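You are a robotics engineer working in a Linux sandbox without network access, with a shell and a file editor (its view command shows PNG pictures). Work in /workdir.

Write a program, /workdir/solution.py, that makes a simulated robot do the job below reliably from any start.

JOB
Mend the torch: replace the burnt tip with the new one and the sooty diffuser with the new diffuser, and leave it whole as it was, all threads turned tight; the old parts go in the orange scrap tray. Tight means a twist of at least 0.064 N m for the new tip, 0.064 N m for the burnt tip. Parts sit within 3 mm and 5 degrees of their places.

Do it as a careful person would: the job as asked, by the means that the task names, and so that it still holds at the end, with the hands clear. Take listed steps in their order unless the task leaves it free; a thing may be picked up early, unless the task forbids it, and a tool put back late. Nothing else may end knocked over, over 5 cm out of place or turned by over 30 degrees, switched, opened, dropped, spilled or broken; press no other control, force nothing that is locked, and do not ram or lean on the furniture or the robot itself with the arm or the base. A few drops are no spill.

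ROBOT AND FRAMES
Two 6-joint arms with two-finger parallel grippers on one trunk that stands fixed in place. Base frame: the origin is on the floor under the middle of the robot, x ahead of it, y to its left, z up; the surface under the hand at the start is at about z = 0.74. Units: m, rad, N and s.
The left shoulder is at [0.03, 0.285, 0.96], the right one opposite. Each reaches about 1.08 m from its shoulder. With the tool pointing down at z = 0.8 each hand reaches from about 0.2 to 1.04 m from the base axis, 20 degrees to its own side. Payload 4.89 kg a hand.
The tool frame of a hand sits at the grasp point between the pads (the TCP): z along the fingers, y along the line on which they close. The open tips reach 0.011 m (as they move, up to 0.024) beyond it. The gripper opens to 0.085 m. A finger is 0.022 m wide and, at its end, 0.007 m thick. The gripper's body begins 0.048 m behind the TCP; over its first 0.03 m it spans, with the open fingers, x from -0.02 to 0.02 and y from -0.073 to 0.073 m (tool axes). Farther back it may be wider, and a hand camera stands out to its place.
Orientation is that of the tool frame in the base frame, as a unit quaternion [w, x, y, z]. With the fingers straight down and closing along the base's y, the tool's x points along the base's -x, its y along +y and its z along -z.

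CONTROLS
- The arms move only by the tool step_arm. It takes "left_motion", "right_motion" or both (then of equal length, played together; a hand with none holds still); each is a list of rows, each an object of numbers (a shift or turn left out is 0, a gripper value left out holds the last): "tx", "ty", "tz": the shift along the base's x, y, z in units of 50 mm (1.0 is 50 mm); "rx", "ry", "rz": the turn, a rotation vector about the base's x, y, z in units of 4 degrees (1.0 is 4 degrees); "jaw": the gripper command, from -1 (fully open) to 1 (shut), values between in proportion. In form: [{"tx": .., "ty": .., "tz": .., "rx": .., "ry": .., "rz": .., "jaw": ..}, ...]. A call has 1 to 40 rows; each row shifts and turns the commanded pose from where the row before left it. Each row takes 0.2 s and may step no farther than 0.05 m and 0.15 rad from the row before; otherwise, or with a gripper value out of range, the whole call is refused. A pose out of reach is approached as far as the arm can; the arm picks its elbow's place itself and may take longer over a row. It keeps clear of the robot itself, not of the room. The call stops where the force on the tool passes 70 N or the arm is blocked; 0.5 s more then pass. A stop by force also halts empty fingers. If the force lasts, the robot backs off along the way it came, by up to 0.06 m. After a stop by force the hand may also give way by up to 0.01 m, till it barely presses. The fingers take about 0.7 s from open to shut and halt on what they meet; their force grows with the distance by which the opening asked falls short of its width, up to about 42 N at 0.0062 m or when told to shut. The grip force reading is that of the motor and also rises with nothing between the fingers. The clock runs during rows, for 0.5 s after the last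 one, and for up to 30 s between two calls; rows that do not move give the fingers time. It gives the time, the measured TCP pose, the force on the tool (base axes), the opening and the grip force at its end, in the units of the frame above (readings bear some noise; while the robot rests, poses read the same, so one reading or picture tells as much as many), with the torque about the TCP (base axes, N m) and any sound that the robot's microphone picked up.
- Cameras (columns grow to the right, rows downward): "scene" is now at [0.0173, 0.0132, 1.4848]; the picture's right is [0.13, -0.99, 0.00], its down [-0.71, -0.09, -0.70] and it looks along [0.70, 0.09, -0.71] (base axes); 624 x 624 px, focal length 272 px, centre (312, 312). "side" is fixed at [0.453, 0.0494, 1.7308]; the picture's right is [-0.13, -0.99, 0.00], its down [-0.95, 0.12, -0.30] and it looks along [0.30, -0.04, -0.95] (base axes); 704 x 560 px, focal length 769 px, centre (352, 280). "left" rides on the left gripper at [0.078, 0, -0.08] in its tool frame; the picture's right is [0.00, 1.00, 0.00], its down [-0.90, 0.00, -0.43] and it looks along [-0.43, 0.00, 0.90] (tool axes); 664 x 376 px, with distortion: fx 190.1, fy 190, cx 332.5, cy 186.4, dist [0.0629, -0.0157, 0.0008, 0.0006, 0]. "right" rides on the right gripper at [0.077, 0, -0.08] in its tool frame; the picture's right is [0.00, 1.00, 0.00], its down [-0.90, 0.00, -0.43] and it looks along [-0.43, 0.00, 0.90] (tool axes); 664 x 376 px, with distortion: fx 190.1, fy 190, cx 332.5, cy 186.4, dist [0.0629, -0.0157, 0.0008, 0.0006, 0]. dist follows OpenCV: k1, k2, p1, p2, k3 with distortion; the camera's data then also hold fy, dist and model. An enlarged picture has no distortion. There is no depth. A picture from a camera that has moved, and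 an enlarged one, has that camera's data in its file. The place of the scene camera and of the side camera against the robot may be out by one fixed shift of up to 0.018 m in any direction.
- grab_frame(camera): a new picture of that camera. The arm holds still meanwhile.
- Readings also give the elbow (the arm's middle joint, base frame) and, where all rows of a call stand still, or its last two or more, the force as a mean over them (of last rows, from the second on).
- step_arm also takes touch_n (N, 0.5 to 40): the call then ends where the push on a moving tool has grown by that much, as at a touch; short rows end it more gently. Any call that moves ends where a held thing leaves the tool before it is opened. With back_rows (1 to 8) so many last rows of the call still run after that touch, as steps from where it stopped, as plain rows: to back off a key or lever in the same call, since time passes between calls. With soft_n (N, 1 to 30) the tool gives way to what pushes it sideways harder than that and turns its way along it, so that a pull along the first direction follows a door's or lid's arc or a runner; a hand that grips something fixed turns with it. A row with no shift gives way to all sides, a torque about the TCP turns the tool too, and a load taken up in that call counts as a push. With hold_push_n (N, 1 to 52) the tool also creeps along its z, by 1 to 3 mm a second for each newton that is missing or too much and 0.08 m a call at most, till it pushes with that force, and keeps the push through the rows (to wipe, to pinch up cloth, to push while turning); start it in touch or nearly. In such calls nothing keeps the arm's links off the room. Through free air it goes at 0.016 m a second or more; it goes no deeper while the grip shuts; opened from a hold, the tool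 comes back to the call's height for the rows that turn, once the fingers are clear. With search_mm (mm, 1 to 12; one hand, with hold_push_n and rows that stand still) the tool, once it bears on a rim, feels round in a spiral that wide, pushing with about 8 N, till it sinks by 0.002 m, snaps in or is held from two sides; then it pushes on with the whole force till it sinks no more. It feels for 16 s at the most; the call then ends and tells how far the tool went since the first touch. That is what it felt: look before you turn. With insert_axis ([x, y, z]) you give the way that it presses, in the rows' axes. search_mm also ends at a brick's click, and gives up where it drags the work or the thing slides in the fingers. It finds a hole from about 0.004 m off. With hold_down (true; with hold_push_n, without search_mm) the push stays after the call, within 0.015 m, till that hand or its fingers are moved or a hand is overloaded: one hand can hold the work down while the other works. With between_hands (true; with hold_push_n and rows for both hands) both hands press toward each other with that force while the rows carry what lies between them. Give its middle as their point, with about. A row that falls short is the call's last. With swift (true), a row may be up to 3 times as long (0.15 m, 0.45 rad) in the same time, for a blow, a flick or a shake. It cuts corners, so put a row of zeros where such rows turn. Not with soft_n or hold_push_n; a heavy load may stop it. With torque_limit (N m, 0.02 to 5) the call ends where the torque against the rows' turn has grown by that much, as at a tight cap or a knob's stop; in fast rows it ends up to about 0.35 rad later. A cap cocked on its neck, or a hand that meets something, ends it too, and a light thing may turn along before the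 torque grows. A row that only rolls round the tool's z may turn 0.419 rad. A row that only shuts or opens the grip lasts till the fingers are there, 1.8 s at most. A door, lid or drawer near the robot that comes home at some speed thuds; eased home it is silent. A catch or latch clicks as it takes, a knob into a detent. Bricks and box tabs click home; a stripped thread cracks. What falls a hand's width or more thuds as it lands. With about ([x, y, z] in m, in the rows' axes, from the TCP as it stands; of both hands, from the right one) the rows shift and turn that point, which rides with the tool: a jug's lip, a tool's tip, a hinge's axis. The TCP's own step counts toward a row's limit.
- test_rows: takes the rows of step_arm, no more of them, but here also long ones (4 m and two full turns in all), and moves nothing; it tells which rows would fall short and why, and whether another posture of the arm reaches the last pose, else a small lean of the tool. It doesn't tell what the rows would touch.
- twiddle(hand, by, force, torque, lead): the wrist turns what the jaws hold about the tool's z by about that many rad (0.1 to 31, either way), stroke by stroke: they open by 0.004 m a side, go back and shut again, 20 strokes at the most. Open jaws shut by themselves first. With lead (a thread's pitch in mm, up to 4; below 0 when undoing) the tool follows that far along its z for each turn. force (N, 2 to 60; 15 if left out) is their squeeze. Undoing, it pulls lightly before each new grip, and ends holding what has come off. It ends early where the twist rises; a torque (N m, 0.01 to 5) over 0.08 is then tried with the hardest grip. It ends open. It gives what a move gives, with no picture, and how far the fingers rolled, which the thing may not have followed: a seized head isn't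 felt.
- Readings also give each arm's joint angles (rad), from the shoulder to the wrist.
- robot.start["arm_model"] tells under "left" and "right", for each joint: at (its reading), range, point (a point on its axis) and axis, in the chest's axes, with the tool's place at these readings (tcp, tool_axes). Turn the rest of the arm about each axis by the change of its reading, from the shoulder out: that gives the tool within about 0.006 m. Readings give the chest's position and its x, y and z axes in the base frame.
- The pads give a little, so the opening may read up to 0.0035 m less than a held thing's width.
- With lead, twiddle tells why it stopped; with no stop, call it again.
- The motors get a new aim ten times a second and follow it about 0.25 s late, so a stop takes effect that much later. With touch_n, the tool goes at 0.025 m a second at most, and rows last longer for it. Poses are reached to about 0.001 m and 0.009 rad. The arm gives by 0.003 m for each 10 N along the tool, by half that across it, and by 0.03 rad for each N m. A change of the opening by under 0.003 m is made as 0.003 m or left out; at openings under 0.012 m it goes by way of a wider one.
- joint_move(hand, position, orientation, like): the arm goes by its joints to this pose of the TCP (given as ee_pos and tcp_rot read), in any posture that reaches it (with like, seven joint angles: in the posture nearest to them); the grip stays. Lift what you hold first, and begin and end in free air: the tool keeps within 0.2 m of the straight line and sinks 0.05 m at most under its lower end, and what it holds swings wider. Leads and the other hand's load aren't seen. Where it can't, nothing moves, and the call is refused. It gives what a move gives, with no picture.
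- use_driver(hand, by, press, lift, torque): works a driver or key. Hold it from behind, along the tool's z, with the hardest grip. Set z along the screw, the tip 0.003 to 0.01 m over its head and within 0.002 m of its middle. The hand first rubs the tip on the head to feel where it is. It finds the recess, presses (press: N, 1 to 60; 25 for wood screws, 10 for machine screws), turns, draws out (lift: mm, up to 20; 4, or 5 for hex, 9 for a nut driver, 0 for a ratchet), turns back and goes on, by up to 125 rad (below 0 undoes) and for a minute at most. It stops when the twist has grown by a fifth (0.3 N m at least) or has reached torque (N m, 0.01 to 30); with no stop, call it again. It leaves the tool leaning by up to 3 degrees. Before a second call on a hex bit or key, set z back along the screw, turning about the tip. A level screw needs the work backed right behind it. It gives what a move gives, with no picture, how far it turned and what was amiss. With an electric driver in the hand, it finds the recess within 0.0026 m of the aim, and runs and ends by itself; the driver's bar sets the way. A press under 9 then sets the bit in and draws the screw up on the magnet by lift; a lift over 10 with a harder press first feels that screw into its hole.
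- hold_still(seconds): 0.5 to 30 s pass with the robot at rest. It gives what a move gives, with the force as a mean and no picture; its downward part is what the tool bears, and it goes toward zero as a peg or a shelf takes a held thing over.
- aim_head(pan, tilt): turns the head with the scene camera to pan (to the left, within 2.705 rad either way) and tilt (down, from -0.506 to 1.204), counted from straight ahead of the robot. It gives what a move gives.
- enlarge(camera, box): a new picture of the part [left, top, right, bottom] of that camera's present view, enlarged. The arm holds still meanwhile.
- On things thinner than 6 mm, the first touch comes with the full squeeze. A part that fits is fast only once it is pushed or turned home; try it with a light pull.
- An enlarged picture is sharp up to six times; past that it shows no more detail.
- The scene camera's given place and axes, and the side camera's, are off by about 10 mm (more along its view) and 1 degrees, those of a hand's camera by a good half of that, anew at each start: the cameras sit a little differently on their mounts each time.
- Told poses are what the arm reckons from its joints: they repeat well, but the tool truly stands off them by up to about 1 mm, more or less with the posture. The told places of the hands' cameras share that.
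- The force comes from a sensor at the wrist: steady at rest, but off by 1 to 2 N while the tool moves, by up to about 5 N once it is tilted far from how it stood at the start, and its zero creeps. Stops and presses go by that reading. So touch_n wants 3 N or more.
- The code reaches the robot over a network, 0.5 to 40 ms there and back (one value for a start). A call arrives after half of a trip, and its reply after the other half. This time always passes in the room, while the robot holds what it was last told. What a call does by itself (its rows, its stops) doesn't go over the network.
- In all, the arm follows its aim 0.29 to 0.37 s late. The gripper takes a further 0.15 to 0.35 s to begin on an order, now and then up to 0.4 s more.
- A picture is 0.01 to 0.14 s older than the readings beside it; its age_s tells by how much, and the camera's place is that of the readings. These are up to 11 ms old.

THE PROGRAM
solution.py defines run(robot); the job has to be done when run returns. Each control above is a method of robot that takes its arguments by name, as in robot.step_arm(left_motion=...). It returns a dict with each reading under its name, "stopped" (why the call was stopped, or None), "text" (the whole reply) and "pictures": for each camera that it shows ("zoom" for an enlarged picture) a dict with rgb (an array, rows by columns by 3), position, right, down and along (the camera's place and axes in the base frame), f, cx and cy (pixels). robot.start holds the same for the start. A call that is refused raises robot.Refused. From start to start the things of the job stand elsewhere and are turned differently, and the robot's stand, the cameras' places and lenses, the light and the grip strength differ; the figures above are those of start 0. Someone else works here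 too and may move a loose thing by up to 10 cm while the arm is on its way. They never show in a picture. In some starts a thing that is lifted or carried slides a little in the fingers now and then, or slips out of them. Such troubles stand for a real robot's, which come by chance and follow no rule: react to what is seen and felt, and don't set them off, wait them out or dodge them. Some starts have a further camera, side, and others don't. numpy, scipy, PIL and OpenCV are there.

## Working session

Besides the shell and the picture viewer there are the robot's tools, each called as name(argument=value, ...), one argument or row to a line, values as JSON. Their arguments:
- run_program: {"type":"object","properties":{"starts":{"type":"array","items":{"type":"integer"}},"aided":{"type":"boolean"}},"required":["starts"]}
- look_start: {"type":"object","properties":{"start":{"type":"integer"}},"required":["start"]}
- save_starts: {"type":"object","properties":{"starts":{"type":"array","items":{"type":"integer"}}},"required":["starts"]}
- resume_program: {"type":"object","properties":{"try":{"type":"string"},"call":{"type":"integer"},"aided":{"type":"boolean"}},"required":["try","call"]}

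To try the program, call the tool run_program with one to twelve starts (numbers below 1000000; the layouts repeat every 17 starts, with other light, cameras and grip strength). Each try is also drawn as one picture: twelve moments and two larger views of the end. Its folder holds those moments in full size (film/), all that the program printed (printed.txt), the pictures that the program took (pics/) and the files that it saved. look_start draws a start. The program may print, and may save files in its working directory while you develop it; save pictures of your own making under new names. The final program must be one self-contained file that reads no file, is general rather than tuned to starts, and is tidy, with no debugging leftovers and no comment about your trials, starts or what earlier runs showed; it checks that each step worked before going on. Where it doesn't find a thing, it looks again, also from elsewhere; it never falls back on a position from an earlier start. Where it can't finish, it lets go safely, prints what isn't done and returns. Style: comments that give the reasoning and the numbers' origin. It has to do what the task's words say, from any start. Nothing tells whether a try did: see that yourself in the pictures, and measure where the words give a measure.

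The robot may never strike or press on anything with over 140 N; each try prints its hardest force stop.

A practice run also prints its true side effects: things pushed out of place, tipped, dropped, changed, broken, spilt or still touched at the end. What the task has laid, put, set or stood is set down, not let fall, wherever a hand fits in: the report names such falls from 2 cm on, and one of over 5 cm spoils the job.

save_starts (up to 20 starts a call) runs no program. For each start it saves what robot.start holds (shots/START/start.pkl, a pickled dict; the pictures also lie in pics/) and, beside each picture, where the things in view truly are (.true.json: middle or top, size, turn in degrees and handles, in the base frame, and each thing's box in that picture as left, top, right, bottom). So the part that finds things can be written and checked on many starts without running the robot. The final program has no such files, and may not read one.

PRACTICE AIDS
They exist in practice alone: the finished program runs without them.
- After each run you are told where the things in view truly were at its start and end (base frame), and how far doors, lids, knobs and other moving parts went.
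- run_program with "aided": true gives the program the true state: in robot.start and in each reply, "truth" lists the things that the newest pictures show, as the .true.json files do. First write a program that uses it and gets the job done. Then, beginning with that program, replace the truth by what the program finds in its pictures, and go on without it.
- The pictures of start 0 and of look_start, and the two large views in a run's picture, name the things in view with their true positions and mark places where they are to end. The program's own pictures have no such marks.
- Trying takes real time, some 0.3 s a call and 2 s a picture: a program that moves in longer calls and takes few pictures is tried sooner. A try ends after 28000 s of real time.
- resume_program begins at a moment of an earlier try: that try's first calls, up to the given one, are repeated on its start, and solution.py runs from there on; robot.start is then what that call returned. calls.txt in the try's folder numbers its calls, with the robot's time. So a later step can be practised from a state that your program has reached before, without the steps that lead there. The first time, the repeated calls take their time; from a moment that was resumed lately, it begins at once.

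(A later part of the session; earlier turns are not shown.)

```bash
sed -n 850,1280p /workdir/solution.py
```

```text
                    raise Setback("the %s arm fell short" % self.side)
        return ""

    def move(self, *corners, step=40 * MM):
        """Go through free air, easing in and out of each leg, and come to rest: the arm
        follows 0.35 s late, and a picture is up to 0.14 s older than its readings."""
        poses, start = [], self.aim
        for goal in corners:
            swing = length(np.subtract(self.angles(goal), self.angles(start)))
            count = int(np.pi / 2 * max(length(goal.p - start.p) / step, swing / 0.13)) + 1
            poses += self.line(start, goal, (1 - np.cos(np.arange(1, count + 1) * np.pi / count)) / 2)
            start = goal
        stopped = self.follow(poses + poses[-1:] * 2)
        shift, angle = length(self.pose.p - self.aim.p), length(turn_between(self.aim.R, self.pose.R))
        if shift > 3 * MM or angle > DEG:       # well beyond the arm's 1 mm and 0.009 rad
            self.aim = self.pose
        if stopped or shift > 6 * MM or angle > 3 * DEG:
            raise Setback("the %s arm was held up on its way" % self.side)

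    def settle(self, goal):
        """Take out what the joints' friction leaves of the last millimetre."""
        for _ in range(3):
            miss = goal.p - self.pose.p
            if length(miss[:2]) < 0.5 * MM and abs(miss[2]) < MM:
                break
            self.follow([self.aim.shifted(0.8 * miss)] * 3)

    def feel(self, shift, step=2 * MM, force=TOUCH):
        """Go straight by `step` a row till the force is met.  Tells whether it was."""
        start, count = self.aim, int(length(shift) / step) + 1
        stop = self.follow([start.shifted(shift * (i + 1) / count) for i in range(count)], touch_n=force)
        if "row's line" in stop:    # a touch leaves the commanded pose on it, as far along as the tool got
            self.aim = Pose(start.p + unit(shift) * ((self.pose.p - start.p) @ unit(shift)), self.aim.R)
        return bool(stop)

    def feel_round(self):
        """Let the robot spiral the held part off a rim and into its hole, pushing lightly."""
        self.read(self.robot.step_arm(**{self.side + "_motion": [{}] * 10}, hold_push_n=8, search_mm=3))
        self.aim = self.pose

    def set_fingers(self, width):
        if width == 0 or abs(width - self.width) > 3 * MM:      # smaller changes aren't made
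            jaw = float(np.clip(1 - 2 * width / OPEN, -1, 1))
            self.read(self.robot.step_arm(**{self.side + "_motion": [{"jaw": jaw}]}))

    def take(self, part, pose, across):
        """Shut the fingers on the part at that pose, where it is `across` wide."""
        self.set_fingers(0)
        if not -4 * MM < self.width - across < 2 * MM:
            self.set_fingers(max(across, self.width) + 12 * MM)
            raise Setback("the fingers did not close on the " + part.name)
        in_hand = self.pose.inverse() @ pose
        self.held, self.in_hand = part, Pose(in_hand.p * (1, 0, 1), in_hand.R)     # the pads centre it

    def let_go(self):
        """Open a little; gives the pose in which the part is left."""
        self.held, pose = None, self.pose @ self.in_hand
        self.set_fingers(self.width + 10 * MM)
        return pose

    def twiddle(self, pitch, **options):
        """Turn a thread (out, for a pitch below 0) till the robot stops; gives its reason.
        One call does two and a half turns, so four are more than the tip's thread has."""
        for _ in range(4):
            reply = self.robot.twiddle(hand=self.side, by=float(np.copysign(31, pitch)), lead=pitch / MM, **options)
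            self.read(reply)
            self.aim = self.pose
            if reply["stopped"]:
                break
        return reply["stopped"] or ""

    # Looking.

    def enlarge(self, middle, zoom):
        height, width = self.lens["rgb"].shape[:2]
        half = np.array([width, height]) / (2 * zoom)
        middle = np.clip(middle, half, (width, height) - half)
        corners = [int(round(c)) for c in (*(middle - half), *(middle + half))]
        reply = self.robot.enlarge(camera=self.side, box=corners)
        view = View(reply["pictures"]["zoom"], self.camera)
        if self.camera.calibrated:
            view.ignore([self.pose @ piece for piece in finger_pieces(self.width)], 1)
        return view

    def look(self, point, zoom):
        """A picture with that point in its middle."""
        q = (self.pose @ self.eye).inverse() @ point
        return self.enlarge((self.lens["cx"], self.lens["cy"]) + self.lens["f"] * q[:2] / q[2], zoom)


class Slipped(Setback):
    """The held part has left the fingers near that point."""

    def __init__(self, part, point):
        super().__init__("the %s slipped out of the fingers" % part.name)
        self.part, self.point = part, point


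# --------------------------------------------------------------------------- bench

ROLLS = [0.0] + [side * roll * DEG for roll in range(15, 151, 15) for side in (1, -1)]
OVERHEAD = NOZZLE.length + 12 * MM      # a hand this high clears any loose thing, seen or not


def lowest(balls):
    return (balls[:, 2] - balls[:, 3]).min()


def count_near(point, others):
    """How many of the other sightings are of the same thing."""
    return sum(length(point - other) < 13 * MM for other in others)


class Bench:
    """Where the things were last seen, and what room that leaves an arm."""

    def __init__(self):
        self.table_z = TABLE_ROUGHLY
        self.places = {}            # shape: pose; a part that is held or lost has none

    def room(self, balls, but=()):
        """The least distance from the balls to any thing."""
        return min((solid.placed(pose).distance(balls[:, :3]) - balls[:, 3]).min()
                   for shape, pose in self.places.items() if shape not in but for solid in shape.solids)

    def in_tray(self, point):
        inside = TRAY_INSIDE.placed(self.places[TRAY])
        return inside.distance(at_height(point, inside.pose.p[2])[None])[0] < 0

    def on_torch(self, pose):
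        offset = pose.p - self.places[TORCH].p
        return length(offset[:2]) < 25 * MM and offset[2] > NOZZLE.seat

    def floors(self, point):
        """The heights on which a part may rest at that point."""
        if self.in_tray(point):
            return [self.table_z + TRAY_FLOOR]
        plate = PLATE.solids[0].placed(self.places[PLATE])
        if plate.distance(at_height(point, plate.pose.p[2])[None])[0] < 10 * MM:
            return [self.table_z, self.table_z + PLATE_TOP]
        return [self.table_z]

    def sweep(self, arm, start, goal, width):
        """The balls along a straight move, in steps of 12 mm and 0.08 rad."""
        swing = length(np.subtract(arm.angles(goal), arm.angles(start)))
        count = int(max(length(goal.p - start.p) / (12 * MM), swing / 0.08)) + 2
        return arm.balls(arm.line(start, goal, np.linspace(0, 1, count)[1:]), width)

    def route(self, arm, goal, width=None):
        """The corners of a clear way, or None: up as far as need be, across, and down."""
        ends, width = (arm.aim, goal), width or arm.width
        for height in np.arange(min(end.p[2] for end in ends), self.table_z + 0.42, 15 * MM):
            first, last = (end if end.p[2] >= height else arm.within_reach(Pose(at_height(end.p, height), end.R))
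                           for end in ends)
            across = self.sweep(arm, first, last, width)
            if across is None or lowest(across) < self.table_z + OVERHEAD or self.room(across) < 10 * MM:
                continue
            down = self.sweep(arm, last, goal, width)
            if down is not None and self.room(down) > 4 * MM:
                return [corner for corner in (first, last) if corner not in ends] + [goal]
        return None

    def approach(self, arm, pose, width, rise, but=(), margin=2.5 * MM):
        """A route to `rise` above the pose, if the hand can go straight down to it from
        there with the fingers that wide apart; else None.  The fingertips keep `margin`
        from all things, the bulkier parts a fifth of their size more."""
        column = [pose.shifted(z * UP) for z in np.linspace(0, rise, 4)]
        if not all(map(arm.reaches, column)):
            return None
        balls = arm.balls(column, width) * (1, 1, 1, 1.2)
        if lowest(balls) < self.table_z - 2 * MM or self.room(balls, but) < margin:
            return None
        return self.route(arm, column[-1], width)

    def is_hidden(self, point, eye, but):
        beam = [[*(point + s * unit(eye - point)), 8 * MM] for s in np.arange(0.015, length(eye - point), 0.008)]
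        return self.room(np.array(beam), [PLATE, but]) < 0

    def viewpoints(self, arm, part, point):
        """Two poses, 60 degrees of roll or more apart, that give a free view of the point.
        A slant view is best: from above, a tip looks much the same either way up."""
        rated = []
        for height, short, roll in itertools.product((0.105, 0.15, 0.2), (0.075, 0), ROLLS):
            pose = arm.upright(at_height(point, self.table_z + height), roll)
            pose = arm.within_reach(pose @ Pose((short, 0, 0)))
            if arm.reaches(pose) and self.room(arm.balls([pose], OPEN)) > 14 * MM:
                hidden = self.is_hidden(point, (pose @ arm.eye).p, part)
                rated.append((hidden + height - short + 0.01 * abs(roll), roll, pose))
        pairs = [(a, b) for a, b in itertools.combinations(rated, 2) if abs(a[1] - b[1]) > 59 * DEG]
        best = min(pairs, key=lambda pair: pair[0][0] + pair[1][0], default=())
        return [pose for _, _, pose in reversed(best)]

    def sightings(self, view, part):
        """Points at which a patch of the part's colour and size lies on the bench; those
        that are near, pure in colour and just the right size come first."""
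        ground = np.maximum(view.table(), view.silhouette(
            [self.places[shape] @ piece for shape in (PLATE, TRAY) for piece in shape.pieces]))
        top_area, side_area = np.pi * part.radius ** 2, 2 * part.radius * part.length
        likeness, rated = view.likeness(part), []
        for thinnest in (1, 3, 5):      # pixels; a rim or a shadow may tie a patch to others
            shaved = cv2.morphologyEx(likeness, cv2.MORPH_OPEN, np.ones((thinnest, thinnest)))
            for blob in itertools.islice(blobs(shaved, 12), 40):
                point = view.on_plane(pixels_of(blob).mean(axis=0), self.table_z + part.length / 3)
                area = blob.sum() / view.scale(point) ** 2
                if 0.4 * top_area < area < 2 * (top_area + side_area) and ground[around(blob, 5)].mean() > 0.3:
                    rated.append((length(point - view.pose().p) - likeness[blob > 0].mean()
                                  + 0.1 * abs(np.log(area / side_area)), point))
        points = [point for _, point in sorted(rated, key=lambda sighting: sighting[0])]
        return [point for i, point in enumerate(points) if not count_near(point, points[:i])]

    def hide_others(self, view, part):
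        """Blank out the known things that might be taken for the part."""
        alike = {"copper": (NOZZLE, NEW_TIP, TRAY), "black": (BLOCK, TORCH, NOZZLE),
                 "white": (TORCH, SOOTY_DIFFUSER), "sooty": (TORCH, NOZZLE, NEW_DIFFUSER)}
        for shape in alike[part.colour] + (LEAFLET,):
            if shape in self.places and shape is not part:
                pose = self.places[shape]
                view.ignore([pose @ piece for piece in shape.pieces], min(2 + 2 * MM * view.scale(pose.p), 10))


def grasps(arm, part, pose):
    """Poses of the tool that have the part between the pads, with its width between them.

    Best is a grip from above along the axis.  Next come grips from which a quarter turn
    stands the part up or lays it down; the camera would hit the table beyond 35 degrees
    of tilt its way, so that turn is split into 30 and 60.  Then come those that merely
    get the part out of a distant or tight spot, last with the very edge of the pads.
    """
    diameter, heading = 2 * part.radius, bearing(pose.axis)
    if abs(pose.axis[2]) > 0.7:
        point, depth = pose.p + (part.bare + 10 * MM - part.length / 2) * UP, 10 * MM
        tilts = (0, 15, -15, 30, -30, -45) if pose.axis[2] > 0 else (30, -60, 0)
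        options = [(arm.ahead(point) + roll, tilt, diameter) for tilt in tilts for roll in ROLLS]
    else:
        point, depth = pose @ (part.foot + part.waist * UP), min(part.radius - MM, 10 * MM)
        options = [(heading + np.pi, 30, diameter), (heading, -60, diameter)]
        options += [(heading + quarters * np.pi / 2, tilt, across)
                    for both, across in (((2, 0), diameter), ((1, 3), part.length))
                    for tilt in (0, 10, -10, 20, -20, 30, -30, -45, -60) for quarters in both]
    middle = at_height(pose.p, point[2])
    core = middle + np.outer((-0.2, 0, 0.2), part.length * pose.axis)      # the pads must cover some of it
    for aside, (yaw, tilt, across) in itertools.product((0, 4, -4, 7, -7, 9.5, -9.5, 15, -15), options):
        # The fingertips go `depth` below `point`.  A tilted pad holds with its lowest
        # corner, so that `point` lies `inset` from the pad's side.
        sin, cos = abs(np.sin(tilt * DEG)), np.cos(tilt * DEG)
        inset = depth / max(2 * sin, depth / FINGER_HALF)
        on_pad = np.sign(tilt) * (FINGER_HALF - inset), 0, fingertip(across) - (depth - inset * sin) / cos
        axes = tool_axes(yaw, tilt * DEG)
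        grasp = Pose((point if across == diameter else middle) - axes @ on_pad + aside * MM * level(yaw), axes)
        x, _, z = (grasp.inverse() @ core).T
        if aside == 0 or np.any((abs(x) < FINGER_HALF - MM) & (z < fingertip(across) - MM)):
            yield grasp, across


def standing_tilt(arm):
    """The tilt of the tool at which the held part is upright."""
    return np.arctan2(-arm.in_hand.axis[0], -arm.in_hand.axis[2])


def resting_poses(arm, spots):
    """Poses of the tool that rest the held part on one of the spots: standing if the grip
    allows, else lying, else at whatever tilt gets the hand there.  The grip that stands a
    lying part up comes from its top end, so that end had better not point far away."""
    tilts = [wrap(standing_tilt(arm) + quarter * np.pi / 2) for quarter in (0, 1, -1)]
    tilts = [tilt for tilt in tilts if -68 * DEG < tilt < 38 * DEG and abs(arm.in_hand.axis[1]) < 0.7]
    for tilt, spot in itertools.product(tilts + [0, 15 * DEG, 30 * DEG], spots):
        ahead = arm.ahead(spot)
        for axes in sorted((tool_axes(ahead + roll, tilt) for roll in ROLLS),
                           key=lambda axes: axes @ arm.in_hand.axis @ level(ahead) > 0.4):
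            part = Pose((0, 0, 0), axes) @ arm.in_hand
            yield Pose(spot - at_height(part.p, (part @ arm.held.skin)[:, 2].min()), axes)


# ----------------------------------------------------------------------------- job

PITCH = 1.25 * MM           # the tip's thread is M8
TIGHT = 0.064               # N m, from the task
TWIST_NOISE = 0.01          # N m; the wrist's sensor reads in such steps
PUSH_FIT = 26.0             # N; push fits take 24 N at most
OVER_RIM = 36 * MM          # the tray is 30 mm high


class Job:
    """The steps of the repair.  Each may be begun again after a setback."""

    def __init__(self, robot):
        self.robot = robot
        self.bench = Bench()
        self.places = self.bench.places
        self.lost_at = {}           # part: where it was last known to be
        self.failed_grasps = []
        self.arms = [Arm(robot, side) for side in ("left", "right")]
        self.arm = self.arms[1]

    # Getting about.

    def travel(self, *goals):
        """Go to the first of the poses to which there is a clear way."""
        corners = next(filter(None, (self.bench.route(self.arm, goal) for goal in goals)), None)
        if not corners:
            raise Setback("there is no clear way for the arm")
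        self.arm.move(*corners)

    def hover(self, point, height, roll=0.0):
        """Bring the hand that high over the table, as near the point and the roll as it can."""
        arm, point = self.arm, at_height(point, self.bench.table_z + height)
        self.travel(*(arm.within_reach(arm.upright(point, roll + change)) for change in ROLLS[:7]))
        if not arm.held:
            arm.set_fingers(OPEN)

    def overview(self, point, roll=0.0):
        self.hover(point, 0.22, roll)
        return self.arm.look(at_height(point, self.bench.table_z), 1)

    def park(self, arm):
        """Beside the trunk, where the arm hides nothing from the head."""
        goal = Pose((0.3, np.sign(arm.base[1]) * 0.62, 1.1), tool_axes(0))
        arm.move(*(self.places and self.bench.route(arm, goal) or [goal]))

    # Finding the fixed things.

    def survey(self):
        """Find the torch and what stands round it: from the head, then with the hand."""
        bench = self.bench
        for arm in self.arms:
            self.park(arm)
        self.places.clear()
        head, torch, leaflet = self.look_round()

        def note_places(torch, view):
            # The head's camera is off by much the same for everything near the torch.
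            off = torch @ BRACKET_MIDDLE - find_bracket(head, bench.table_z)
            self.places.update({TORCH: torch, PLATE: torch, LEAFLET: refine_leaflet(view, leaflet.shifted(off))})
            self.places.update({part: seated(torch, part) for part in (NOZZLE, BURNT_TIP, SOOTY_DIFFUSER)})
            return off

        note_places(torch, head)
        # The hand on the nozzle's side of the bracket does the work.
        self.arm, idle = sorted(self.arms, key=lambda arm: length(arm.base - torch @ (-0.1, 0, 0)))
        self.places[idle.bulk()] = Pose((0, 0, 0))
        short_of_torch = torch.p - 0.06 * level(self.arm.ahead(torch.p))
        self.hover(short_of_torch, 0.27)
        view = self.arm.look(torch.p, 1)
        torch = find_torch([head, view], bench.table_z)
        if not torch:
            raise Setback("the hand's camera does not show the torch")
        note_places(torch, view)

        axis = at_height(self.gauge_nozzle(), bench.table_z)
        view = self.overview(short_of_torch)
        plate = max((Fit([view], PLATE, Pose(axis, turn(yaw * DEG * UP) @ torch.R), 0, (0, 0, 10 * DEG), reach=0)
                     for yaw in (-20, -10, 0, 10, 20)), key=Fit.merit)
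        off = note_places(plate.pose, view)
        for shape in (TRAY, BLOCK):
            near, far = (find_oblong(v, shape, bench.table_z) for v in (view, head))
            if near or far:
                self.places[shape] = near or far.shifted(off)
        if TRAY not in self.places:
            self.find_tray()

    def look_round(self):
        """Turn the head till it sees the torch and the leaflet."""
        for pan, tilt in itertools.product((0, 0.5, -0.5), (0.8, 0.65)):
            self.robot.aim_head(pan=pan, tilt=tilt)
            height, width = self.robot.start["pictures"]["scene"]["rgb"].shape[:2]
            middle = [width // 6, height // 6, 5 * width // 6, 5 * height // 6]
            head = View(self.robot.enlarge(camera="scene", box=middle)["pictures"]["zoom"], Camera())
            torch, leaflet = find_torch([head], self.bench.table_z), find_leaflet(head, self.bench.table_z)
            if torch and leaflet:
                return head, torch, leaflet
        raise Setback("the torch is not in sight")

    def gauge_nozzle(self):
        """Find the torch's axis and height, and with them how the hand's camera sits.

        The camera may be 7 mm off its told place.  That error turns with the wrist and
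        the nozzle does not, so pictures from all round tell the two apart.  The height
        comes from a touch on the nozzle's rim.
        """
        arm, nozzle = self.arm, self.places[NOZZLE]
        top = NOZZLE.seat + NOZZLE.length
        self.hover(nozzle.p, top + 45 * MM)
        nozzle = Fit([arm.look(nozzle.p, 2)], NOZZLE, nozzle, (20 * MM, 20 * MM, 0), reach=35 * MM).pose
        self.places[NOZZLE] = nozzle
        views = []
        for roll in (-120 * DEG, 120 * DEG, 0):
            self.hover(nozzle.p, top + 33 * MM, roll)
            views.append(arm.look(nozzle.p + 8 * MM * UP, 3.5))
        for side in (-1, 1):        # pictures off the middle show how the camera is turned
            self.hover(nozzle.p + 70 * MM * level(arm.ahead(nozzle.p) + side * 120 * DEG), top + (55 + 20 * side) * MM)
            views.append(arm.look(nozzle.p + 8 * MM * UP, 3.5))
        fit = Fit(views, NOZZLE, nozzle, (20 * MM, 20 * MM, 5 * MM), reach=20 * MM, calibrate=True)
        if not fit.is_good():
            raise Setback("the nozzle does not look as it should")

        self.places[NOZZLE] = fit.pose
        self.travel(arm.upright(fit.pose @ -NOZZLE.foot + (FINGERTIP + 14 * MM) * UP))
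        arm.set_fingers(14 * MM)                            # both fingertips over the rim
        if not arm.feel(-24 * MM * UP, step=1.2 * MM):
            raise Setback("the fingers did not meet the nozzle")
        self.bench.table_z = arm.pose.p[2] - FINGERTIP - top
        arm.move(arm.aim.shifted(15 * MM * UP))
        guess = Pose(at_height(fit.pose.p, self.bench.table_z + top - NOZZLE.length / 2))
        fit = Fit(views, NOZZLE, guess, (20 * MM, 20 * MM, 0), reach=5 * MM, calibrate=True)
        arm.camera.calibrated, self.places[NOZZLE] = True, fit.pose
        return fit.pose.p

    # Finding the loose things.

    def stations(self, first):
        """Points to look down on, and the roll for it: that one, then ever farther round
        the torch, facing it so as to see behind it."""
        torch = self.places[TORCH].p
        ahead = self.arm.ahead(torch)
        yield first, 0.0
        for distance, angles in ((0.15, (-90, 90, 180)), (0.38, (-80, -130, 180, 130, 80))):
            for angle in angles:
                yield torch + distance * level(ahead + angle * DEG), wrap(angle * DEG + np.pi)

    def views_round(self, first):
        for point, roll in self.stations(first):
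            goal = self.arm.within_reach(self.arm.upright(at_height(point, self.bench.table_z + 0.22), roll))
            if self.bench.route(self.arm, goal):
                yield self.overview(point, roll)

    def find_tray(self):
        """Look where the tray is now.  What stands in it has gone with it."""
        before = self.places.get(TRAY)
        for view in self.views_round((before or self.places[TORCH]).p):
            tray = find_oblong(view, TRAY, self.bench.table_z)
            if tray:
```

```bash
sed -n 1280,1705p /workdir/solution.py
```

```text
            if tray:
                if before:
                    tray = tray if tray.R[:, 0] @ before.R[:, 0] > 0 else Pose(tray.p, turn(np.pi * UP) @ tray.R)
                    for part in (BURNT_TIP, SOOTY_DIFFUSER):
                        if part in self.places and self.bench.in_tray(self.places[part].p):
                            self.places[part] = tray @ before.inverse() @ self.places[part]
                self.places[TRAY] = tray
                return tray
        raise Setback("the tray is not in sight")

    def find(self, part):
        """Look where the part is now: first where it was last, then all round.  One that
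        has slipped out of the fingers may have dropped back on to the torch."""
        last = self.places.pop(part, None)
        hint = last or self.lost_at.get(part)
        pose = None
        if hint and (not last or self.bench.on_torch(last)):
            pose = self.find_on_torch(part)
        elif last:
            pose = self.locate(part, last.p)
        if not pose:
            self.lost_at[part] = hint
            pose = self.search(part, (hint or self.places[TORCH]).p)
        self.places[part] = pose
        return pose

    def find_on_torch(self, part):
        """The part's pose if it is on the torch's axis, home or not; else None."""
        home = seated(self.places[TORCH], part)
        for rolls in ((75, 0), (-100, -30)):
            views = []
            for roll in rolls:
                self.hover(home.p, 0.21, roll * DEG)
                views.append(self.arm.look(home.p + 8 * MM * UP, zoom_for(part)))
            fit = fit_sliding(views, part, home, range(-2, int((part.entry - part.seat) / MM) + 2))
            if fit.is_good():
                return fit.pose
        return None

    def search(self, part, first):
        """Look all round and go to see the likeliest patches, each of them twice at most."""
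        refuted = []
        for view in self.views_round(first):
            self.bench.hide_others(view, part)
            points = [point for point in self.bench.sightings(view, part) if count_near(point, refuted) < 2]
            for point in points[:4]:
                try:
                    pose = self.locate(part, point)
                    if pose:
                        return pose
                except Setback:     # the robot keeps the arm away from its other one
                    self.recover()
                refuted.append(point)
        raise Setback("the %s is nowhere in sight" % part.name)

    def locate(self, part, point):
        """The part's pose from two close pictures, or None if it is not at that point."""
        floors, views, fit = self.bench.floors(point), [], None
        for viewpoint in self.bench.viewpoints(self.arm, part, point):
            if not self.bench.route(self.arm, viewpoint):
                return None
            self.travel(viewpoint)
            self.arm.set_fingers(OPEN)
            views.append(self.arm.look(point, zoom_for(part)))
            self.bench.hide_others(views[-1], part)
            fit = fit_resting(views, part, point, floors)
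            if fit.merit() < 1.0:       # nothing like it: spare the second picture
                return None
        if not fit or not fit.is_good() or fit.is_twin():
            return None
        # The floor's height is known better than two pictures give it.
        gap = min(((fit.pose @ part.skin)[:, 2].min() - floor for floor in floors), key=abs)
        return fit.pose.shifted(-gap * UP) if gap < 4 * MM else fit.pose

    # Taking and putting.

    def plan_grasp(self, part):
        """The best grasp that has room and has not failed before: its pose, the part's
        width between the pads, the opening for it, and the way there; or None."""
        arm, bench, pose = self.arm, self.bench, self.places[part]
        heights = (pose @ part.skin)[:, 2]
        rise = max(np.ptp(heights) + 12 * MM, OVER_RIM)
        but = [part, PLATE] if heights.min() > bench.table_z + PLATE_TOP - 2 * MM else [part]
        untried = [(grasp, across) for grasp, across in grasps(arm, part, pose)
                   if all(length(grasp.p - failed.p) > 2 * MM or length(turn_between(grasp.R, failed.R)) > 20 * DEG
                          for failed in self.failed_grasps)]
        for margin, (grasp, across), spare in itertools.product((2.5 * MM, 0.5 * MM), untried, (20 * MM, 7 * MM)):
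            opening = min(across + spare, OPEN)
            corners = bench.approach(arm, grasp, opening, rise, but, margin)
            if corners and not bench.is_hidden(pose.p, (corners[-1] @ arm.eye).p, part):
                return grasp, across, opening, corners
        return None

    def pick_up(self, part):
        """Take the part from where it has just been found."""
        if self.bench.on_torch(self.places[part]):
            self.take_off(part)
        elif not self.take_up(part):
            self.clear_round(part)
            raise Setback("the hand cannot get at the " + part.name)

    def clear_round(self, part):
        """Set aside the loose parts that are within a hand's width of this one."""
        for other in (NOZZLE, NEW_TIP, NEW_DIFFUSER):
            pose = other is not part and self.places.get(other)
            if pose and length(pose.p - self.places[part].p) < 0.1 and not self.bench.on_torch(pose):
                self.find(other)
                try:
                    self.take_up(other)
                finally:
                    self.attempt(self.free_hand)

    def take_up(self, part):
        """Lift the part off the bench.  Tells whether there was room for the hand."""
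        arm, pose, plan = self.arm, self.places[part], self.plan_grasp(part)
        if not plan:
            return False
        grasp, across, opening, corners = plan
        rise = corners[-1].p - grasp.p
        arm.set_fingers(opening)
        arm.move(*corners)
        arm.settle(corners[-1])
        # It may have been moved, or have rolled on, while the arm was on its way.
        view = arm.look(pose.p, zoom_for(part))
        self.bench.hide_others(view, part)
        fit = Fit([view], part, pose, MM, reach=0)
        if fit.merit() < 1.0 or length(fit.pose.p - pose.p) > 2.5 * MM:
            raise Setback("the %s has moved" % part.name)
        self.failed_grasps.append(grasp)                    # unless it holds
        if arm.feel(-rise, step=4 * MM):
            if arm.pose.p[2] > grasp.p[2] + 3 * MM:
                raise Setback("the fingers met something beside the " + part.name)
            arm.move(arm.aim.shifted(MM * UP))              # that was the table
        arm.take(part, pose, across)
        del self.places[part]
        self.failed_grasps.clear()
        arm.move(arm.aim.shifted(rise), step=15 * MM)
        return True

    def grip_on_torch(self, part):
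        """Bring the open fingers down round a part on the torch."""
        arm, torch = self.arm, self.places[TORCH]
        pose = Pose(at_height(torch.p, self.places[part].p[2]))
        grasp = arm.upright(pose @ part.foot + (part.bare + FINGERTIP) * UP)
        rise = part.length - part.bare + 14 * MM
        self.travel(grasp.shifted(rise * UP))
        arm.set_fingers(2 * part.radius + 14 * MM)
        if arm.feel(-rise * UP, step=5 * MM, force=6):
            raise Setback("the fingers met something beside the " + part.name)
        arm.settle(grasp)
        return pose

    def take_off(self, part):
        arm = self.arm
        pose = self.grip_on_torch(part)
        if part in (BURNT_TIP, NEW_TIP):
            start = arm.pose
            if "come off" not in arm.twiddle(-PITCH):
                raise Setback("the %s does not come off its thread" % part.name)
            pose = pose.shifted(arm.pose.p - start.p)
        arm.take(part, pose, 2 * part.radius)
        del self.places[part]
        # Only the nozzle is a push fit; the others should not hold at all.
        way = part.entry + 12 * MM - (pose @ part.foot - self.places[TORCH].p)[2]
        if arm.feel(way * UP, step=3 * MM, force=3 * TOUCH + PUSH_FIT * (part is NOZZLE)):
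            self.places[part] = arm.let_go()
            raise Setback("the %s sticks" % part.name)

    def can_regrip(self, rest):
        """Whether the best grasp will have ample room once the part is left by that pose."""
        empty = copy.copy(self.arm)
        part, empty.held = empty.held, None
        grasp, across = next(grasps(empty, part, rest @ empty.in_hand))
        return self.bench.approach(empty, grasp, across + 20 * MM, OVER_RIM, margin=10 * MM)

    def put_down(self, rests):
        """Lower the held part to the first of these poses that has room, and leave it there."""
        arm, part = self.arm, self.arm.held
        for rest in rests:
            corners = self.bench.approach(arm, rest, arm.width + 12 * MM, OVER_RIM)
            if corners:
                break
        else:
            raise Setback("there is no room to put the %s down" % part.name)
        arm.move(*corners)
        if arm.feel(-20 * MM * UP, step=4 * MM):
            # Either it has slid that far, or a new look will show something in the way.
            arm.in_hand = arm.in_hand.shifted((rest.p - arm.pose.p) @ arm.pose.R)
            raise Setback("the %s touched down too early" % part.name)
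        if not arm.feel(-(2 * OVER_RIM - 20 * MM) * UP, step=1.2 * MM):
            raise Setback("the %s did not touch down" % part.name)
        arm.move(arm.aim.shifted(0.5 * MM * UP))            # a part under a push would spring away
        self.places[part] = arm.let_go()
        arm.move(arm.within_reach(arm.aim.shifted(max(part.length + 5 * MM, OVER_RIM) * UP)), step=15 * MM)

    def set_aside(self):
        """Put the held part on a bare patch of the table, between the torch and the robot."""
        torch = self.places[TORCH].p
        middle = torch - 0.19 * level(self.arm.ahead(torch))
        view = self.overview(middle)
        grid = np.array([(x, y, 0) for x in np.linspace(-1, 1, 21) for y in np.linspace(-1, 1, 21)])
        grid = grid[np.argsort(length(grid))][:np.sum(length(grid) <= 1)]
        bare = cv2.blur(view.table() * view.usable, (3, 3))
        spots = [spot for spot in middle + 0.25 * grid
                 if view.sample(bare, view.project(spot + 60 * MM * grid)).min() > 0.4]
        rests = list(resting_poses(self.arm, spots[:30]))
        self.put_down(itertools.chain(filter(self.can_regrip, rests), rests))

    def look_at_grip(self):
        """The held part's pose in the tool's frame, or None if it cannot be made out.  It
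        may have slid, and the fingers have a millimetre of play."""
        arm, part = self.arm, self.arm.held
        expected = arm.pose @ Pose(arm.in_hand.p, turn([0, np.pi + standing_tilt(arm), 0]))
        fit = fit_sliding([arm.look(expected.p, zoom_for(part, 0.13))], part, expected, range(-16, 5))
        return arm.pose.inverse() @ fit.pose if fit.is_good() else None

    def bring_over_torch(self, part):
        """Fetch the part, regripping it on the table till it sits along the tool's axis."""
        arm, doubted = self.arm, False
        over = self.places[TORCH] @ ((part.entry + 25 * MM) * UP)

        def is_straight(in_hand):
            return in_hand.axis[2] < -np.cos(2.5 * DEG) and abs(in_hand.p[0]) < 1.5 * MM

        for _ in range(5):
            if not arm.held:
                self.pick_up(part)
            if is_straight(arm.in_hand):
                self.travel(arm.within_reach(arm.upright(over + (arm.in_hand @ part.foot)[2] * UP)))
                seen = self.look_at_grip()
                if seen and is_straight(seen):
                    arm.in_hand = seen
                    return
                if doubted:     # a fresh grip looks no better, so leave it to the touch
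                    return
                doubted = True
            self.set_aside()
            self.find(part)
        raise Setback("the %s does not sit straight in the fingers" % part.name)

    def raised(self):
        """How far the held part is above its seat."""
        return (self.arm.pose @ self.arm.in_hand).p[2] - seated(self.places[TORCH], self.arm.held).p[2]

    def insert(self, part, bears_at, snags_at):
        """Lower the part on to the torch till it bears that far above its seat.  At
        `snags_at` is the lowest ledge on which it can hang instead."""
        arm = self.arm
        self.bring_over_torch(part)
        mouth = self.places[TORCH] @ ((part.entry + 3 * MM) * UP)
        arm.move(arm.aim.shifted(mouth - arm.pose @ arm.in_hand @ part.foot))
        arm.settle(arm.pose.shifted(mouth - arm.pose @ arm.in_hand @ part.foot))
        arm.feel(-(self.raised() + 3 * MM) * UP, step=1.2 * MM)
        for _ in range(2):
            if self.raised() > bears_at + (snags_at - bears_at) / 4:
                arm.feel_round()
        if self.raised() > (bears_at + snags_at) / 2:
            raise Setback("the %s does not go on" % part.name)

    def is_home(self, part):
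        """The task allows 3 mm and 5 degrees; the pictures are good to a third of that."""
        pose = self.find(part)
        return (length(pose.p - seated(self.places[TORCH], part).p) < 2 * MM
                and pose.axis[2] > np.cos(3.3 * DEG))

    def is_in_tray(self, part):
        self.find_tray()
        return self.bench.in_tray(self.find(part).p)

    def withdraw(self, part):
        """Leave a part on the torch and see that it is home."""
        if self.arm.held:
            self.places[part] = self.arm.let_go()
        self.arm.move(self.arm.aim.shifted((part.length - part.bare + 12 * MM) * UP), step=15 * MM)
        if not self.is_home(part):
            raise Setback("the %s is not home" % part.name)

    def tighten(self):
        """Turn the tip on to its seat with the hardest grip; gives the twist that it bears.

        The twist builds up over the thread's last 30 degrees and twiddle stops somewhere
        on that slope, so 48 degrees more are sure to reach the seat.  There the pads slip
        at 0.1 to 0.2 N m, which spares the thread, as a torque wrench would.
        """
        arm = self.arm

        def twist_after(angle):
            arm.follow([Pose(arm.aim.p, turn(-angle * UP) @ arm.aim.R)] * 2)
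            return arm.twist

        zero = np.mean([twist_after(0) for _ in range(3)])
        arm.set_fingers(0)
        twists = [twist_after(4 * DEG) - zero for _ in range(12)]
        arm.set_fingers(arm.width + 10 * MM)
        return np.mean(twists[-5:])

    # The steps.

    def find_spares(self):
        """Make sure of the new parts before anything is taken apart."""
        self.find(NEW_TIP)
        self.find(NEW_DIFFUSER)

    def remove(self, part):
        """Take a part off the torch, unless it has already come off and fallen beside it."""
        if self.arm.held:
            return
        pose = self.find_on_torch(part)
        if pose:
            self.places[part] = pose
        if part in self.places and self.bench.on_torch(self.places[part]):
            self.take_off(part)

    def remove_nozzle(self):
        self.remove(NOZZLE)
        if self.arm.held:
            self.set_aside()
        else:
            self.find(NOZZLE)

    def discard(self, part):
        if not self.arm.held:
            if self.is_in_tray(part):
                return
            self.pick_up(part)
        # Each part gets one half of the tray; failing that, any spot in it will do.
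        tray, floor = self.find_tray(), [TRAY_FLOOR / MM]
        roomy = [spot for spot in tray @ lattice((20, -20, 0, 35, -35), (0, 12, -12), floor)
                 if self.bench.room(np.array([[*spot, 22 * MM]])) > 0]
        others = tray @ lattice(range(-45, 46, 10), (0, 12, -12, 24, -24), floor)
        self.put_down(itertools.chain(resting_poses(self.arm, roomy), resting_poses(self.arm, others)))
        if not self.is_in_tray(part):
            raise Setback("the %s is not in the tray" % part.name)

    def fit_diffuser(self):
        if self.arm.held or not self.is_home(NEW_DIFFUSER):
            self.insert(NEW_DIFFUSER, bears_at=0, snags_at=12 * MM)     # the post has a step
            self.withdraw(NEW_DIFFUSER)

    def fit_tip(self):
        arm = self.arm
        if arm.held or not self.is_home(NEW_TIP):
            self.insert(NEW_TIP, bears_at=4.5 * MM, snags_at=9 * MM)    # half the stub is plain
            arm.held, self.places[NEW_TIP] = None, seated(self.places[TORCH], NEW_TIP)
        else:
            self.grip_on_torch(NEW_TIP)
        twist = self.tighten() if arm.twiddle(PITCH, torque=1.5 * TIGHT) else 0.0
        self.withdraw(NEW_TIP)
        if twist < TIGHT + TWIST_NOISE:
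            raise Setback("the new tip bore a twist of only %.3f N m" % twist)
        print("The new tip bore a twist of %.2f N m." % twist)

    def fit_nozzle(self):
        arm = self.arm
        if arm.held or not self.is_home(NOZZLE):
            self.insert(NOZZLE, bears_at=12 * MM, snags_at=37 * MM)     # on the diffuser's rim
        else:
            arm.take(NOZZLE, self.grip_on_torch(NOZZLE), 2 * NOZZLE.radius)
        # The fit is 12 mm long, and the arm gives by up to 15 mm under this push.
        if not arm.feel(-40 * MM * UP, step=1.5 * MM, force=PUSH_FIT):
            raise Setback("the nozzle met no seat")
        self.withdraw(NOZZLE)

    def recover(self):
        """Get the hand up into free air, whatever it was doing."""
        arm = self.arm
        if not arm.held:
            arm.set_fingers(arm.width + 10 * MM)
        rise = self.bench.table_z + 0.22 - arm.aim.p[2]
        if rise > 0 and arm.feel(arm.within_reach(arm.aim.shifted(rise * UP)).p - arm.aim.p, 5 * MM, PUSH_FIT):
            raise Setback("the hand is caught")
        if not arm.held:
            arm.set_fingers(OPEN)       # they pass over whatever has landed on the torch

    def attempt(self, step):
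        """Do a step, up to eight times over.  Gives None, or the last setback."""
        setback = None
        for _ in range(8):
            try:
                if setback:
                    self.recover()
                step()
                return None
            except (Setback, self.robot.Refused, ValueError, cv2.error) as error:   # or an odd picture
                print("Setback: %s." % error)
                setback = error
                if isinstance(error, Slipped):
                    self.lost_at[error.part] = Pose(error.point)
        return setback

    def free_hand(self):
        """Put down what a failed step has left in the hand: aside, or else right below."""
        self.recover()
        if self.arm.held:
            try:
                self.set_aside()
            finally:
                if self.arm.held and self.arm.feel(-0.25 * UP):
                    self.arm.let_go()


def run(robot):
    job = Job(robot)
    # What each step is for, the step, and whether the later ones depend on it.
    steps = [("find the torch", job.survey, True),
             ("find the new parts", job.find_spares, True),
             ("pull the nozzle off", job.remove_nozzle, True),
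             ("unscrew the burnt tip", lambda: job.remove(BURNT_TIP), True),
             ("put the burnt tip in the tray", lambda: job.discard(BURNT_TIP), False),
             ("lift the sooty diffuser off", lambda: job.remove(SOOTY_DIFFUSER), True),
             ("put the sooty diffuser in the tray", lambda: job.discard(SOOTY_DIFFUSER), False),
             ("slip the new diffuser on", job.fit_diffuser, True),
             ("screw the new tip in", job.fit_tip, True),
             ("press the nozzle on", job.fit_nozzle, True)]
    undone, is_stuck = [], False
    for purpose, step, is_needed in steps:
        if is_stuck:
            undone.append(purpose)
            continue
        setback = job.attempt(step)
        if setback:
            undone.append("%s (%s)" % (purpose, setback))
            is_stuck = job.attempt(job.free_hand) or is_needed
    if job.attempt(lambda: job.park(job.arm)):
        undone.append("take the hand away")
    print("Not done: %s." % "; ".join(undone) if undone else "The torch is mended and the old parts are in the tray.")
```

run_program(
  starts=[212,213,214,215,216,217,218,219,220,221,222,223],
)

```text
start 212: the program ran to its end; ended at 758 s after 260 calls; force stops 0; side effects: none; picture: runs/019_start212/film.png
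truly, at the start (base frame, m): new diffuser middle [0.623, -0.231, 0.751], turned -22.0 degrees; new tip middle [0.691, -0.297, 0.746], turned -71.0 degrees; torch nozzle middle [0.684, -0.05, 0.861], turned -90.0 degrees; burnt tip middle [0.684, -0.05, 0.875], turned -90.0 degrees; orange scrap tray top [0.628, 0.165, 0.744], turned -52.0 degrees; orange scrap tray middle [0.628, 0.165, 0.755], turned -52.0 degrees
truly, at the end (base frame, m): new diffuser middle [0.684, -0.05, 0.852], turned -7.0 degrees; new tip middle [0.684, -0.05, 0.875], turned 52.0 degrees; torch nozzle middle [0.684, -0.05, 0.861], turned -86.0 degrees; burnt tip middle [0.619, 0.18, 0.762], turned -75.0 degrees; sooty diffuser middle [0.642, 0.147, 0.755], turned -74.0 degrees; orange scrap tray top [0.629, 0.165, 0.744], turned -52.0 degrees
Setback: the new tip has moved.
The new tip bore a twist of 0.16 N m.
Setback: the nozzle slipped out of the fingers.
The torch is mended and the old parts are in the tray.

start 213: the program ran to its end; ended at 630 s after 198 calls; force stops 0; side effects: none; picture: runs/019_start213/film.png
truly, at the start (base frame, m): new diffuser middle [0.686, 0.036, 0.751], turned 132.0 degrees; new tip middle [0.686, -0.16, 0.758], turned -47.0 degrees; torch nozzle middle [0.784, 0.0, 0.861], turned -90.0 degrees; burnt tip middle [0.784, 0.0, 0.875], turned -90.0 degrees; orange scrap tray top [0.639, 0.214, 0.744], turned -63.0 degrees; orange scrap tray middle [0.639, 0.214, 0.755], turned -63.0 degrees
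truly, at the end (base frame, m): new diffuser middle [0.784, 0.0, 0.852], turned 126.0 degrees; new tip middle [0.784, 0.0, 0.875], turned -37.0 degrees; torch nozzle middle [0.784, 0.0, 0.861], turned -87.0 degrees; burnt tip middle [0.631, 0.232, 0.762], turned -72.0 degrees; sooty diffuser middle [0.65, 0.196, 0.755], turned -73.0 degrees; orange scrap tray top [0.639, 0.214, 0.744], turned -63.0 degrees
The new tip bore a twist of 0.14 N m.
The torch is mended and the old parts are in the tray.

start 214: the program ran to its end; ended at 634 s after 200 calls; force stops 0; side effects: none; picture: runs/019_start214/film.png
truly, at the start (base frame, m): new diffuser middle [0.792, -0.146, 0.751], turned -32.0 degrees; new tip middle [0.892, -0.149, 0.758], turned 95.0 degrees; torch nozzle middle [0.834, -0.05, 0.861], turned -90.0 degrees; burnt tip middle [0.834, -0.05, 0.875], turned -90.0 degrees; orange scrap tray top [0.737, 0.088, 0.744], turned -114.0 degrees; orange scrap tray middle [0.737, 0.088, 0.755], turned -114.0 degrees
truly, at the end (base frame, m): new diffuser middle [0.834, -0.05, 0.852], turned -27.0 degrees; new tip middle [0.834, -0.05, 0.875], turned 102.0 degrees; torch nozzle middle [0.834, -0.05, 0.861], turned -90.0 degrees; burnt tip middle [0.747, 0.104, 0.762], turned -77.0 degrees; sooty diffuser middle [0.731, 0.067, 0.755], turned -80.0 degrees; orange scrap tray top [0.737, 0.088, 0.744], turned -114.0 degrees
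The new tip bore a twist of 0.15 N m.
The torch is mended and the old parts are in the tray.

start 215: the program ran to its end; ended at 666 s after 223 calls; force stops 0; side effects: none; picture: runs/019_start215/film.png
truly, at the start (base frame, m): new diffuser middle [0.677, -0.071, 0.751], turned -160.0 degrees; new tip middle [0.814, -0.115, 0.758], turned 131.0 degrees; torch nozzle middle [0.784, -0.05, 0.861], turned -90.0 degrees; burnt tip middle [0.784, -0.05, 0.875], turned -90.0 degrees; orange scrap tray top [0.701, 0.142, 0.744], turned -85.0 degrees; orange scrap tray middle [0.701, 0.142, 0.755], turned -85.0 degrees
truly, at the end (base frame, m): new diffuser middle [0.784, -0.05, 0.852], turned -150.0 degrees; new tip middle [0.784, -0.05, 0.875], turned 165.0 degrees; torch nozzle middle [0.784, -0.05, 0.861], turned -88.0 degrees; burnt tip middle [0.699, 0.16, 0.762], turned -81.0 degrees; sooty diffuser middle [0.704, 0.122, 0.755], turned -75.0 degrees; orange scrap tray top [0.701, 0.142, 0.744], turned -85.0 degrees
The new tip bore a twist of 0.13 N m.
Setback: the nozzle slipped out of the fingers.
The torch is mended and the old parts are in the tray.

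start 216: the program ran to its end; ended at 656 s after 207 calls; force stops 0; side effects: none; picture: runs/019_start216/film.png
truly, at the start (base frame, m): new diffuser middle [0.563, -0.11, 0.751], turned -34.0 degrees; new tip middle [0.584, -0.012, 0.758], turned -155.0 degrees; torch nozzle middle [0.734, -0.05, 0.861], turned -90.0 degrees; burnt tip middle [0.734, -0.05, 0.875], turned -90.0 degrees; orange scrap tray top [0.62, 0.138, 0.744], turned -106.0 degrees; orange scrap tray middle [0.62, 0.138, 0.755], turned -106.0 degrees
truly, at the end (base frame, m): new diffuser middle [0.734, -0.05, 0.852], turned -33.0 degrees; new tip middle [0.734, -0.05, 0.875], turned -162.0 degrees; torch nozzle middle [0.734, -0.05, 0.861], turned -87.0 degrees; burnt tip middle [0.627, 0.155, 0.762], turned -76.0 degrees; sooty diffuser middle [0.614, 0.117, 0.755], turned -74.0 degrees; orange scrap tray top [0.62, 0.138, 0.744], turned -106.0 degrees
The new tip bore a twist of 0.17 N m.
The torch is mended and the old parts are in the tray.

start 217: the program ran to its end; ended at 631 s after 204 calls; force stops 0; side effects: none; picture: runs/019_start217/film.png
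truly, at the start (base frame, m): new diffuser middle [0.662, 0.02, 0.751], turned -148.0 degrees; new tip middle [0.598, -0.141, 0.758], turned -155.0 degrees; torch nozzle middle [0.784, 0.0, 0.861], turned -90.0 degrees; burnt tip middle [0.784, 0.0, 0.875], turned -90.0 degrees; orange scrap tray top [0.791, 0.195, 0.744], turned -94.0 degrees; orange scrap tray middle [0.791, 0.195, 0.755], turned -94.0 degrees
truly, at the end (base frame, m): new diffuser middle [0.784, 0.0, 0.852], turned -153.0 degrees; new tip middle [0.784, 0.0, 0.875], turned -163.0 degrees; torch nozzle middle [0.784, 0.0, 0.861], turned -87.0 degrees; burnt tip middle [0.79, 0.212, 0.75], turned -65.0 degrees; sooty diffuser middle [0.799, 0.176, 0.755], turned -79.0 degrees; orange scrap tray top [0.791, 0.195, 0.744], turned -94.0 degrees
The new tip bore a twist of 0.13 N m.
The torch is mended and the old parts are in the tray.

start 218: the program ran to its end; ended at 662 s after 200 calls; force stops 0; side effects: none; picture: runs/019_start218/film.png
truly, at the start (base frame, m): new diffuser middle [0.698, -0.283, 0.751], turned 171.0 degrees; new tip middle [0.738, -0.25, 0.758], turned 126.0 degrees; torch nozzle middle [0.784, -0.15, 0.861], turned -90.0 degrees; burnt tip middle [0.784, -0.15, 0.875], turned -90.0 degrees; orange scrap tray top [0.722, 0.087, 0.744], turned -53.0 degrees; orange scrap tray middle [0.722, 0.087, 0.755], turned -53.0 degrees
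truly, at the end (base frame, m): new diffuser middle [0.784, -0.15, 0.852], turned 177.0 degrees; new tip middle [0.784, -0.15, 0.875], turned 133.0 degrees; torch nozzle middle [0.784, -0.15, 0.861], turned -94.0 degrees; burnt tip middle [0.712, 0.101, 0.762], turned -71.0 degrees; sooty diffuser middle [0.735, 0.068, 0.755], turned -61.0 degrees; orange scrap tray top [0.722, 0.087, 0.744], turned -53.0 degrees
The new tip bore a twist of 0.16 N m.
The torch is mended and the old parts are in the tray.

start 219: the program ran to its end; ended at 638 s after 207 calls; force stops 0; side effects: none; picture: runs/019_start219/film.png
truly, at the start (base frame, m): new diffuser middle [0.696, -0.187, 0.751], turned -25.0 degrees; new tip middle [0.747, -0.327, 0.758], turned -104.0 degrees; torch nozzle middle [0.784, -0.05, 0.861], turned -90.0 degrees; burnt tip middle [0.784, -0.05, 0.875], turned -90.0 degrees; orange scrap tray top [0.738, 0.22, 0.744], turned -107.0 degrees
truly, at the end (base frame, m): new diffuser middle [0.784, -0.049, 0.852], turned -17.0 degrees; new tip middle [0.784, -0.05, 0.875], turned -84.0 degrees; torch nozzle middle [0.784, -0.05, 0.861], turned -89.0 degrees; burnt tip middle [0.735, 0.199, 0.762], turned -73.0 degrees; sooty diffuser middle [0.749, 0.24, 0.755], turned -55.0 degrees; orange scrap tray top [0.738, 0.22, 0.744], turned -107.0 degrees
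The new tip bore a twist of 0.12 N m.
The torch is mended and the old parts are in the tray.

start 220: the program ran to its end; ended at 691 s after 225 calls; force stops 0; side effects: none; picture: runs/019_start220/film.png
truly, at the start (base frame, m): new diffuser middle [0.528, -0.057, 0.751], turned 95.0 degrees; new tip middle [0.722, -0.035, 0.768], turned -128.0 degrees; torch nozzle middle [0.684, -0.05, 0.861], turned -90.0 degrees; burnt tip middle [0.684, -0.05, 0.875], turned -90.0 degrees; orange scrap tray top [0.611, 0.218, 0.744], turned -118.0 degrees; orange scrap tray middle [0.611, 0.218, 0.755], turned -118.0 degrees
truly, at the end (base frame, m): new diffuser middle [0.684, -0.05, 0.852], turned 91.0 degrees; new tip middle [0.684, -0.05, 0.875], turned -98.0 degrees; torch nozzle middle [0.684, -0.05, 0.861], turned -89.0 degrees; burnt tip middle [0.622, 0.234, 0.762], turned -72.0 degrees; sooty diffuser middle [0.604, 0.199, 0.755], turned -70.0 degrees; orange scrap tray top [0.611, 0.218, 0.744], turned -118.0 degrees
The new tip bore a twist of 0.14 N m.
The torch is mended and the old parts are in the tray.

start 221: the program ran to its end; ended at 684 s after 217 calls; force stops 0; side effects: none; picture: runs/019_start221/film.png
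truly, at the start (base frame, m): new diffuser middle [0.767, -0.212, 0.751], turned -21.0 degrees; new tip middle [0.734, -0.06, 0.758], turned 47.0 degrees; torch nozzle middle [0.784, 0.0, 0.861], turned -90.0 degrees; burnt tip middle [0.784, 0.0, 0.875], turned -90.0 degrees; orange scrap tray top [0.652, 0.236, 0.744], turned -69.0 degrees; orange scrap tray middle [0.652, 0.236, 0.755], turned -69.0 degrees
truly, at the end (base frame, m): new diffuser middle [0.784, 0.0, 0.852], turned -6.0 degrees; new tip middle [0.784, 0.0, 0.875], turned 50.0 degrees; torch nozzle middle [0.784, 0.0, 0.861], turned -82.0 degrees; burnt tip middle [0.649, 0.255, 0.762], turned -74.0 degrees; sooty diffuser middle [0.663, 0.217, 0.755], turned -58.0 degrees; orange scrap tray top [0.652, 0.237, 0.744], turned -69.0 degrees
Setback: the nozzle slipped out of the fingers.
The new tip bore a twist of 0.15 N m.
The torch is mended and the old parts are in the tray.

start 222: the program ran to its end; ended at 845 s after 286 calls; force stops 0; side effects: none; picture: runs/019_start222/film.png
truly, at the start (base frame, m): new diffuser middle [0.714, -0.258, 0.751], turned 155.0 degrees; new tip middle [0.926, -0.3, 0.758], turned -30.0 degrees; torch nozzle middle [0.784, -0.1, 0.861], turned -90.0 degrees; orange scrap tray top [0.722, 0.103, 0.744], turned -67.0 degrees; orange scrap tray middle [0.722, 0.103, 0.755], turned -67.0 degrees
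truly, at the end (base frame, m): new diffuser middle [0.784, -0.1, 0.852], turned 167.0 degrees; new tip middle [0.784, -0.1, 0.875], turned -14.0 degrees; torch nozzle middle [0.784, -0.1, 0.861], turned 151.0 degrees; burnt tip middle [0.716, 0.12, 0.762], turned -73.0 degrees; sooty diffuser middle [0.731, 0.082, 0.755], turned -76.0 degrees; orange scrap tray top [0.722, 0.103, 0.744], turned -67.0 degrees
Setback: the nozzle slipped out of the fingers.
The new tip bore a twist of 0.15 N m.
Setback: the nozzle slipped out of the fingers.
Setback: the nozzle touched down too early.
The torch is mended and the old parts are in the tray.

start 223: the program ran to its end; ended at 747 s after 257 calls; force stops 0; side effects: none; picture: runs/019_start223/film.png
truly, at the start (base frame, m): new diffuser middle [0.717, -0.062, 0.751], turned -27.0 degrees; new tip middle [0.925, -0.211, 0.758], turned -43.0 degrees; torch nozzle middle [0.834, -0.05, 0.861], turned -90.0 degrees; burnt tip middle [0.834, -0.05, 0.875], turned -90.0 degrees; orange scrap tray top [0.67, 0.119, 0.744], turned -73.0 degrees; orange scrap tray middle [0.67, 0.119, 0.755], turned -73.0 degrees
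truly, at the end (base frame, m): new diffuser middle [0.834, -0.05, 0.852], turned 17.0 degrees; new tip middle [0.834, -0.05, 0.875], turned -31.0 degrees; torch nozzle middle [0.834, -0.05, 0.861], turned 46.0 degrees; burnt tip middle [0.667, 0.137, 0.762], turned -73.0 degrees; sooty diffuser middle [0.678, 0.099, 0.755], turned -60.0 degrees; orange scrap tray top [0.67, 0.119, 0.744], turned -73.0 degrees
Setback: the nozzle slipped out of the fingers.
The new tip bore a twist of 0.13 N m.
The torch is mended and the old parts are in the tray.
```

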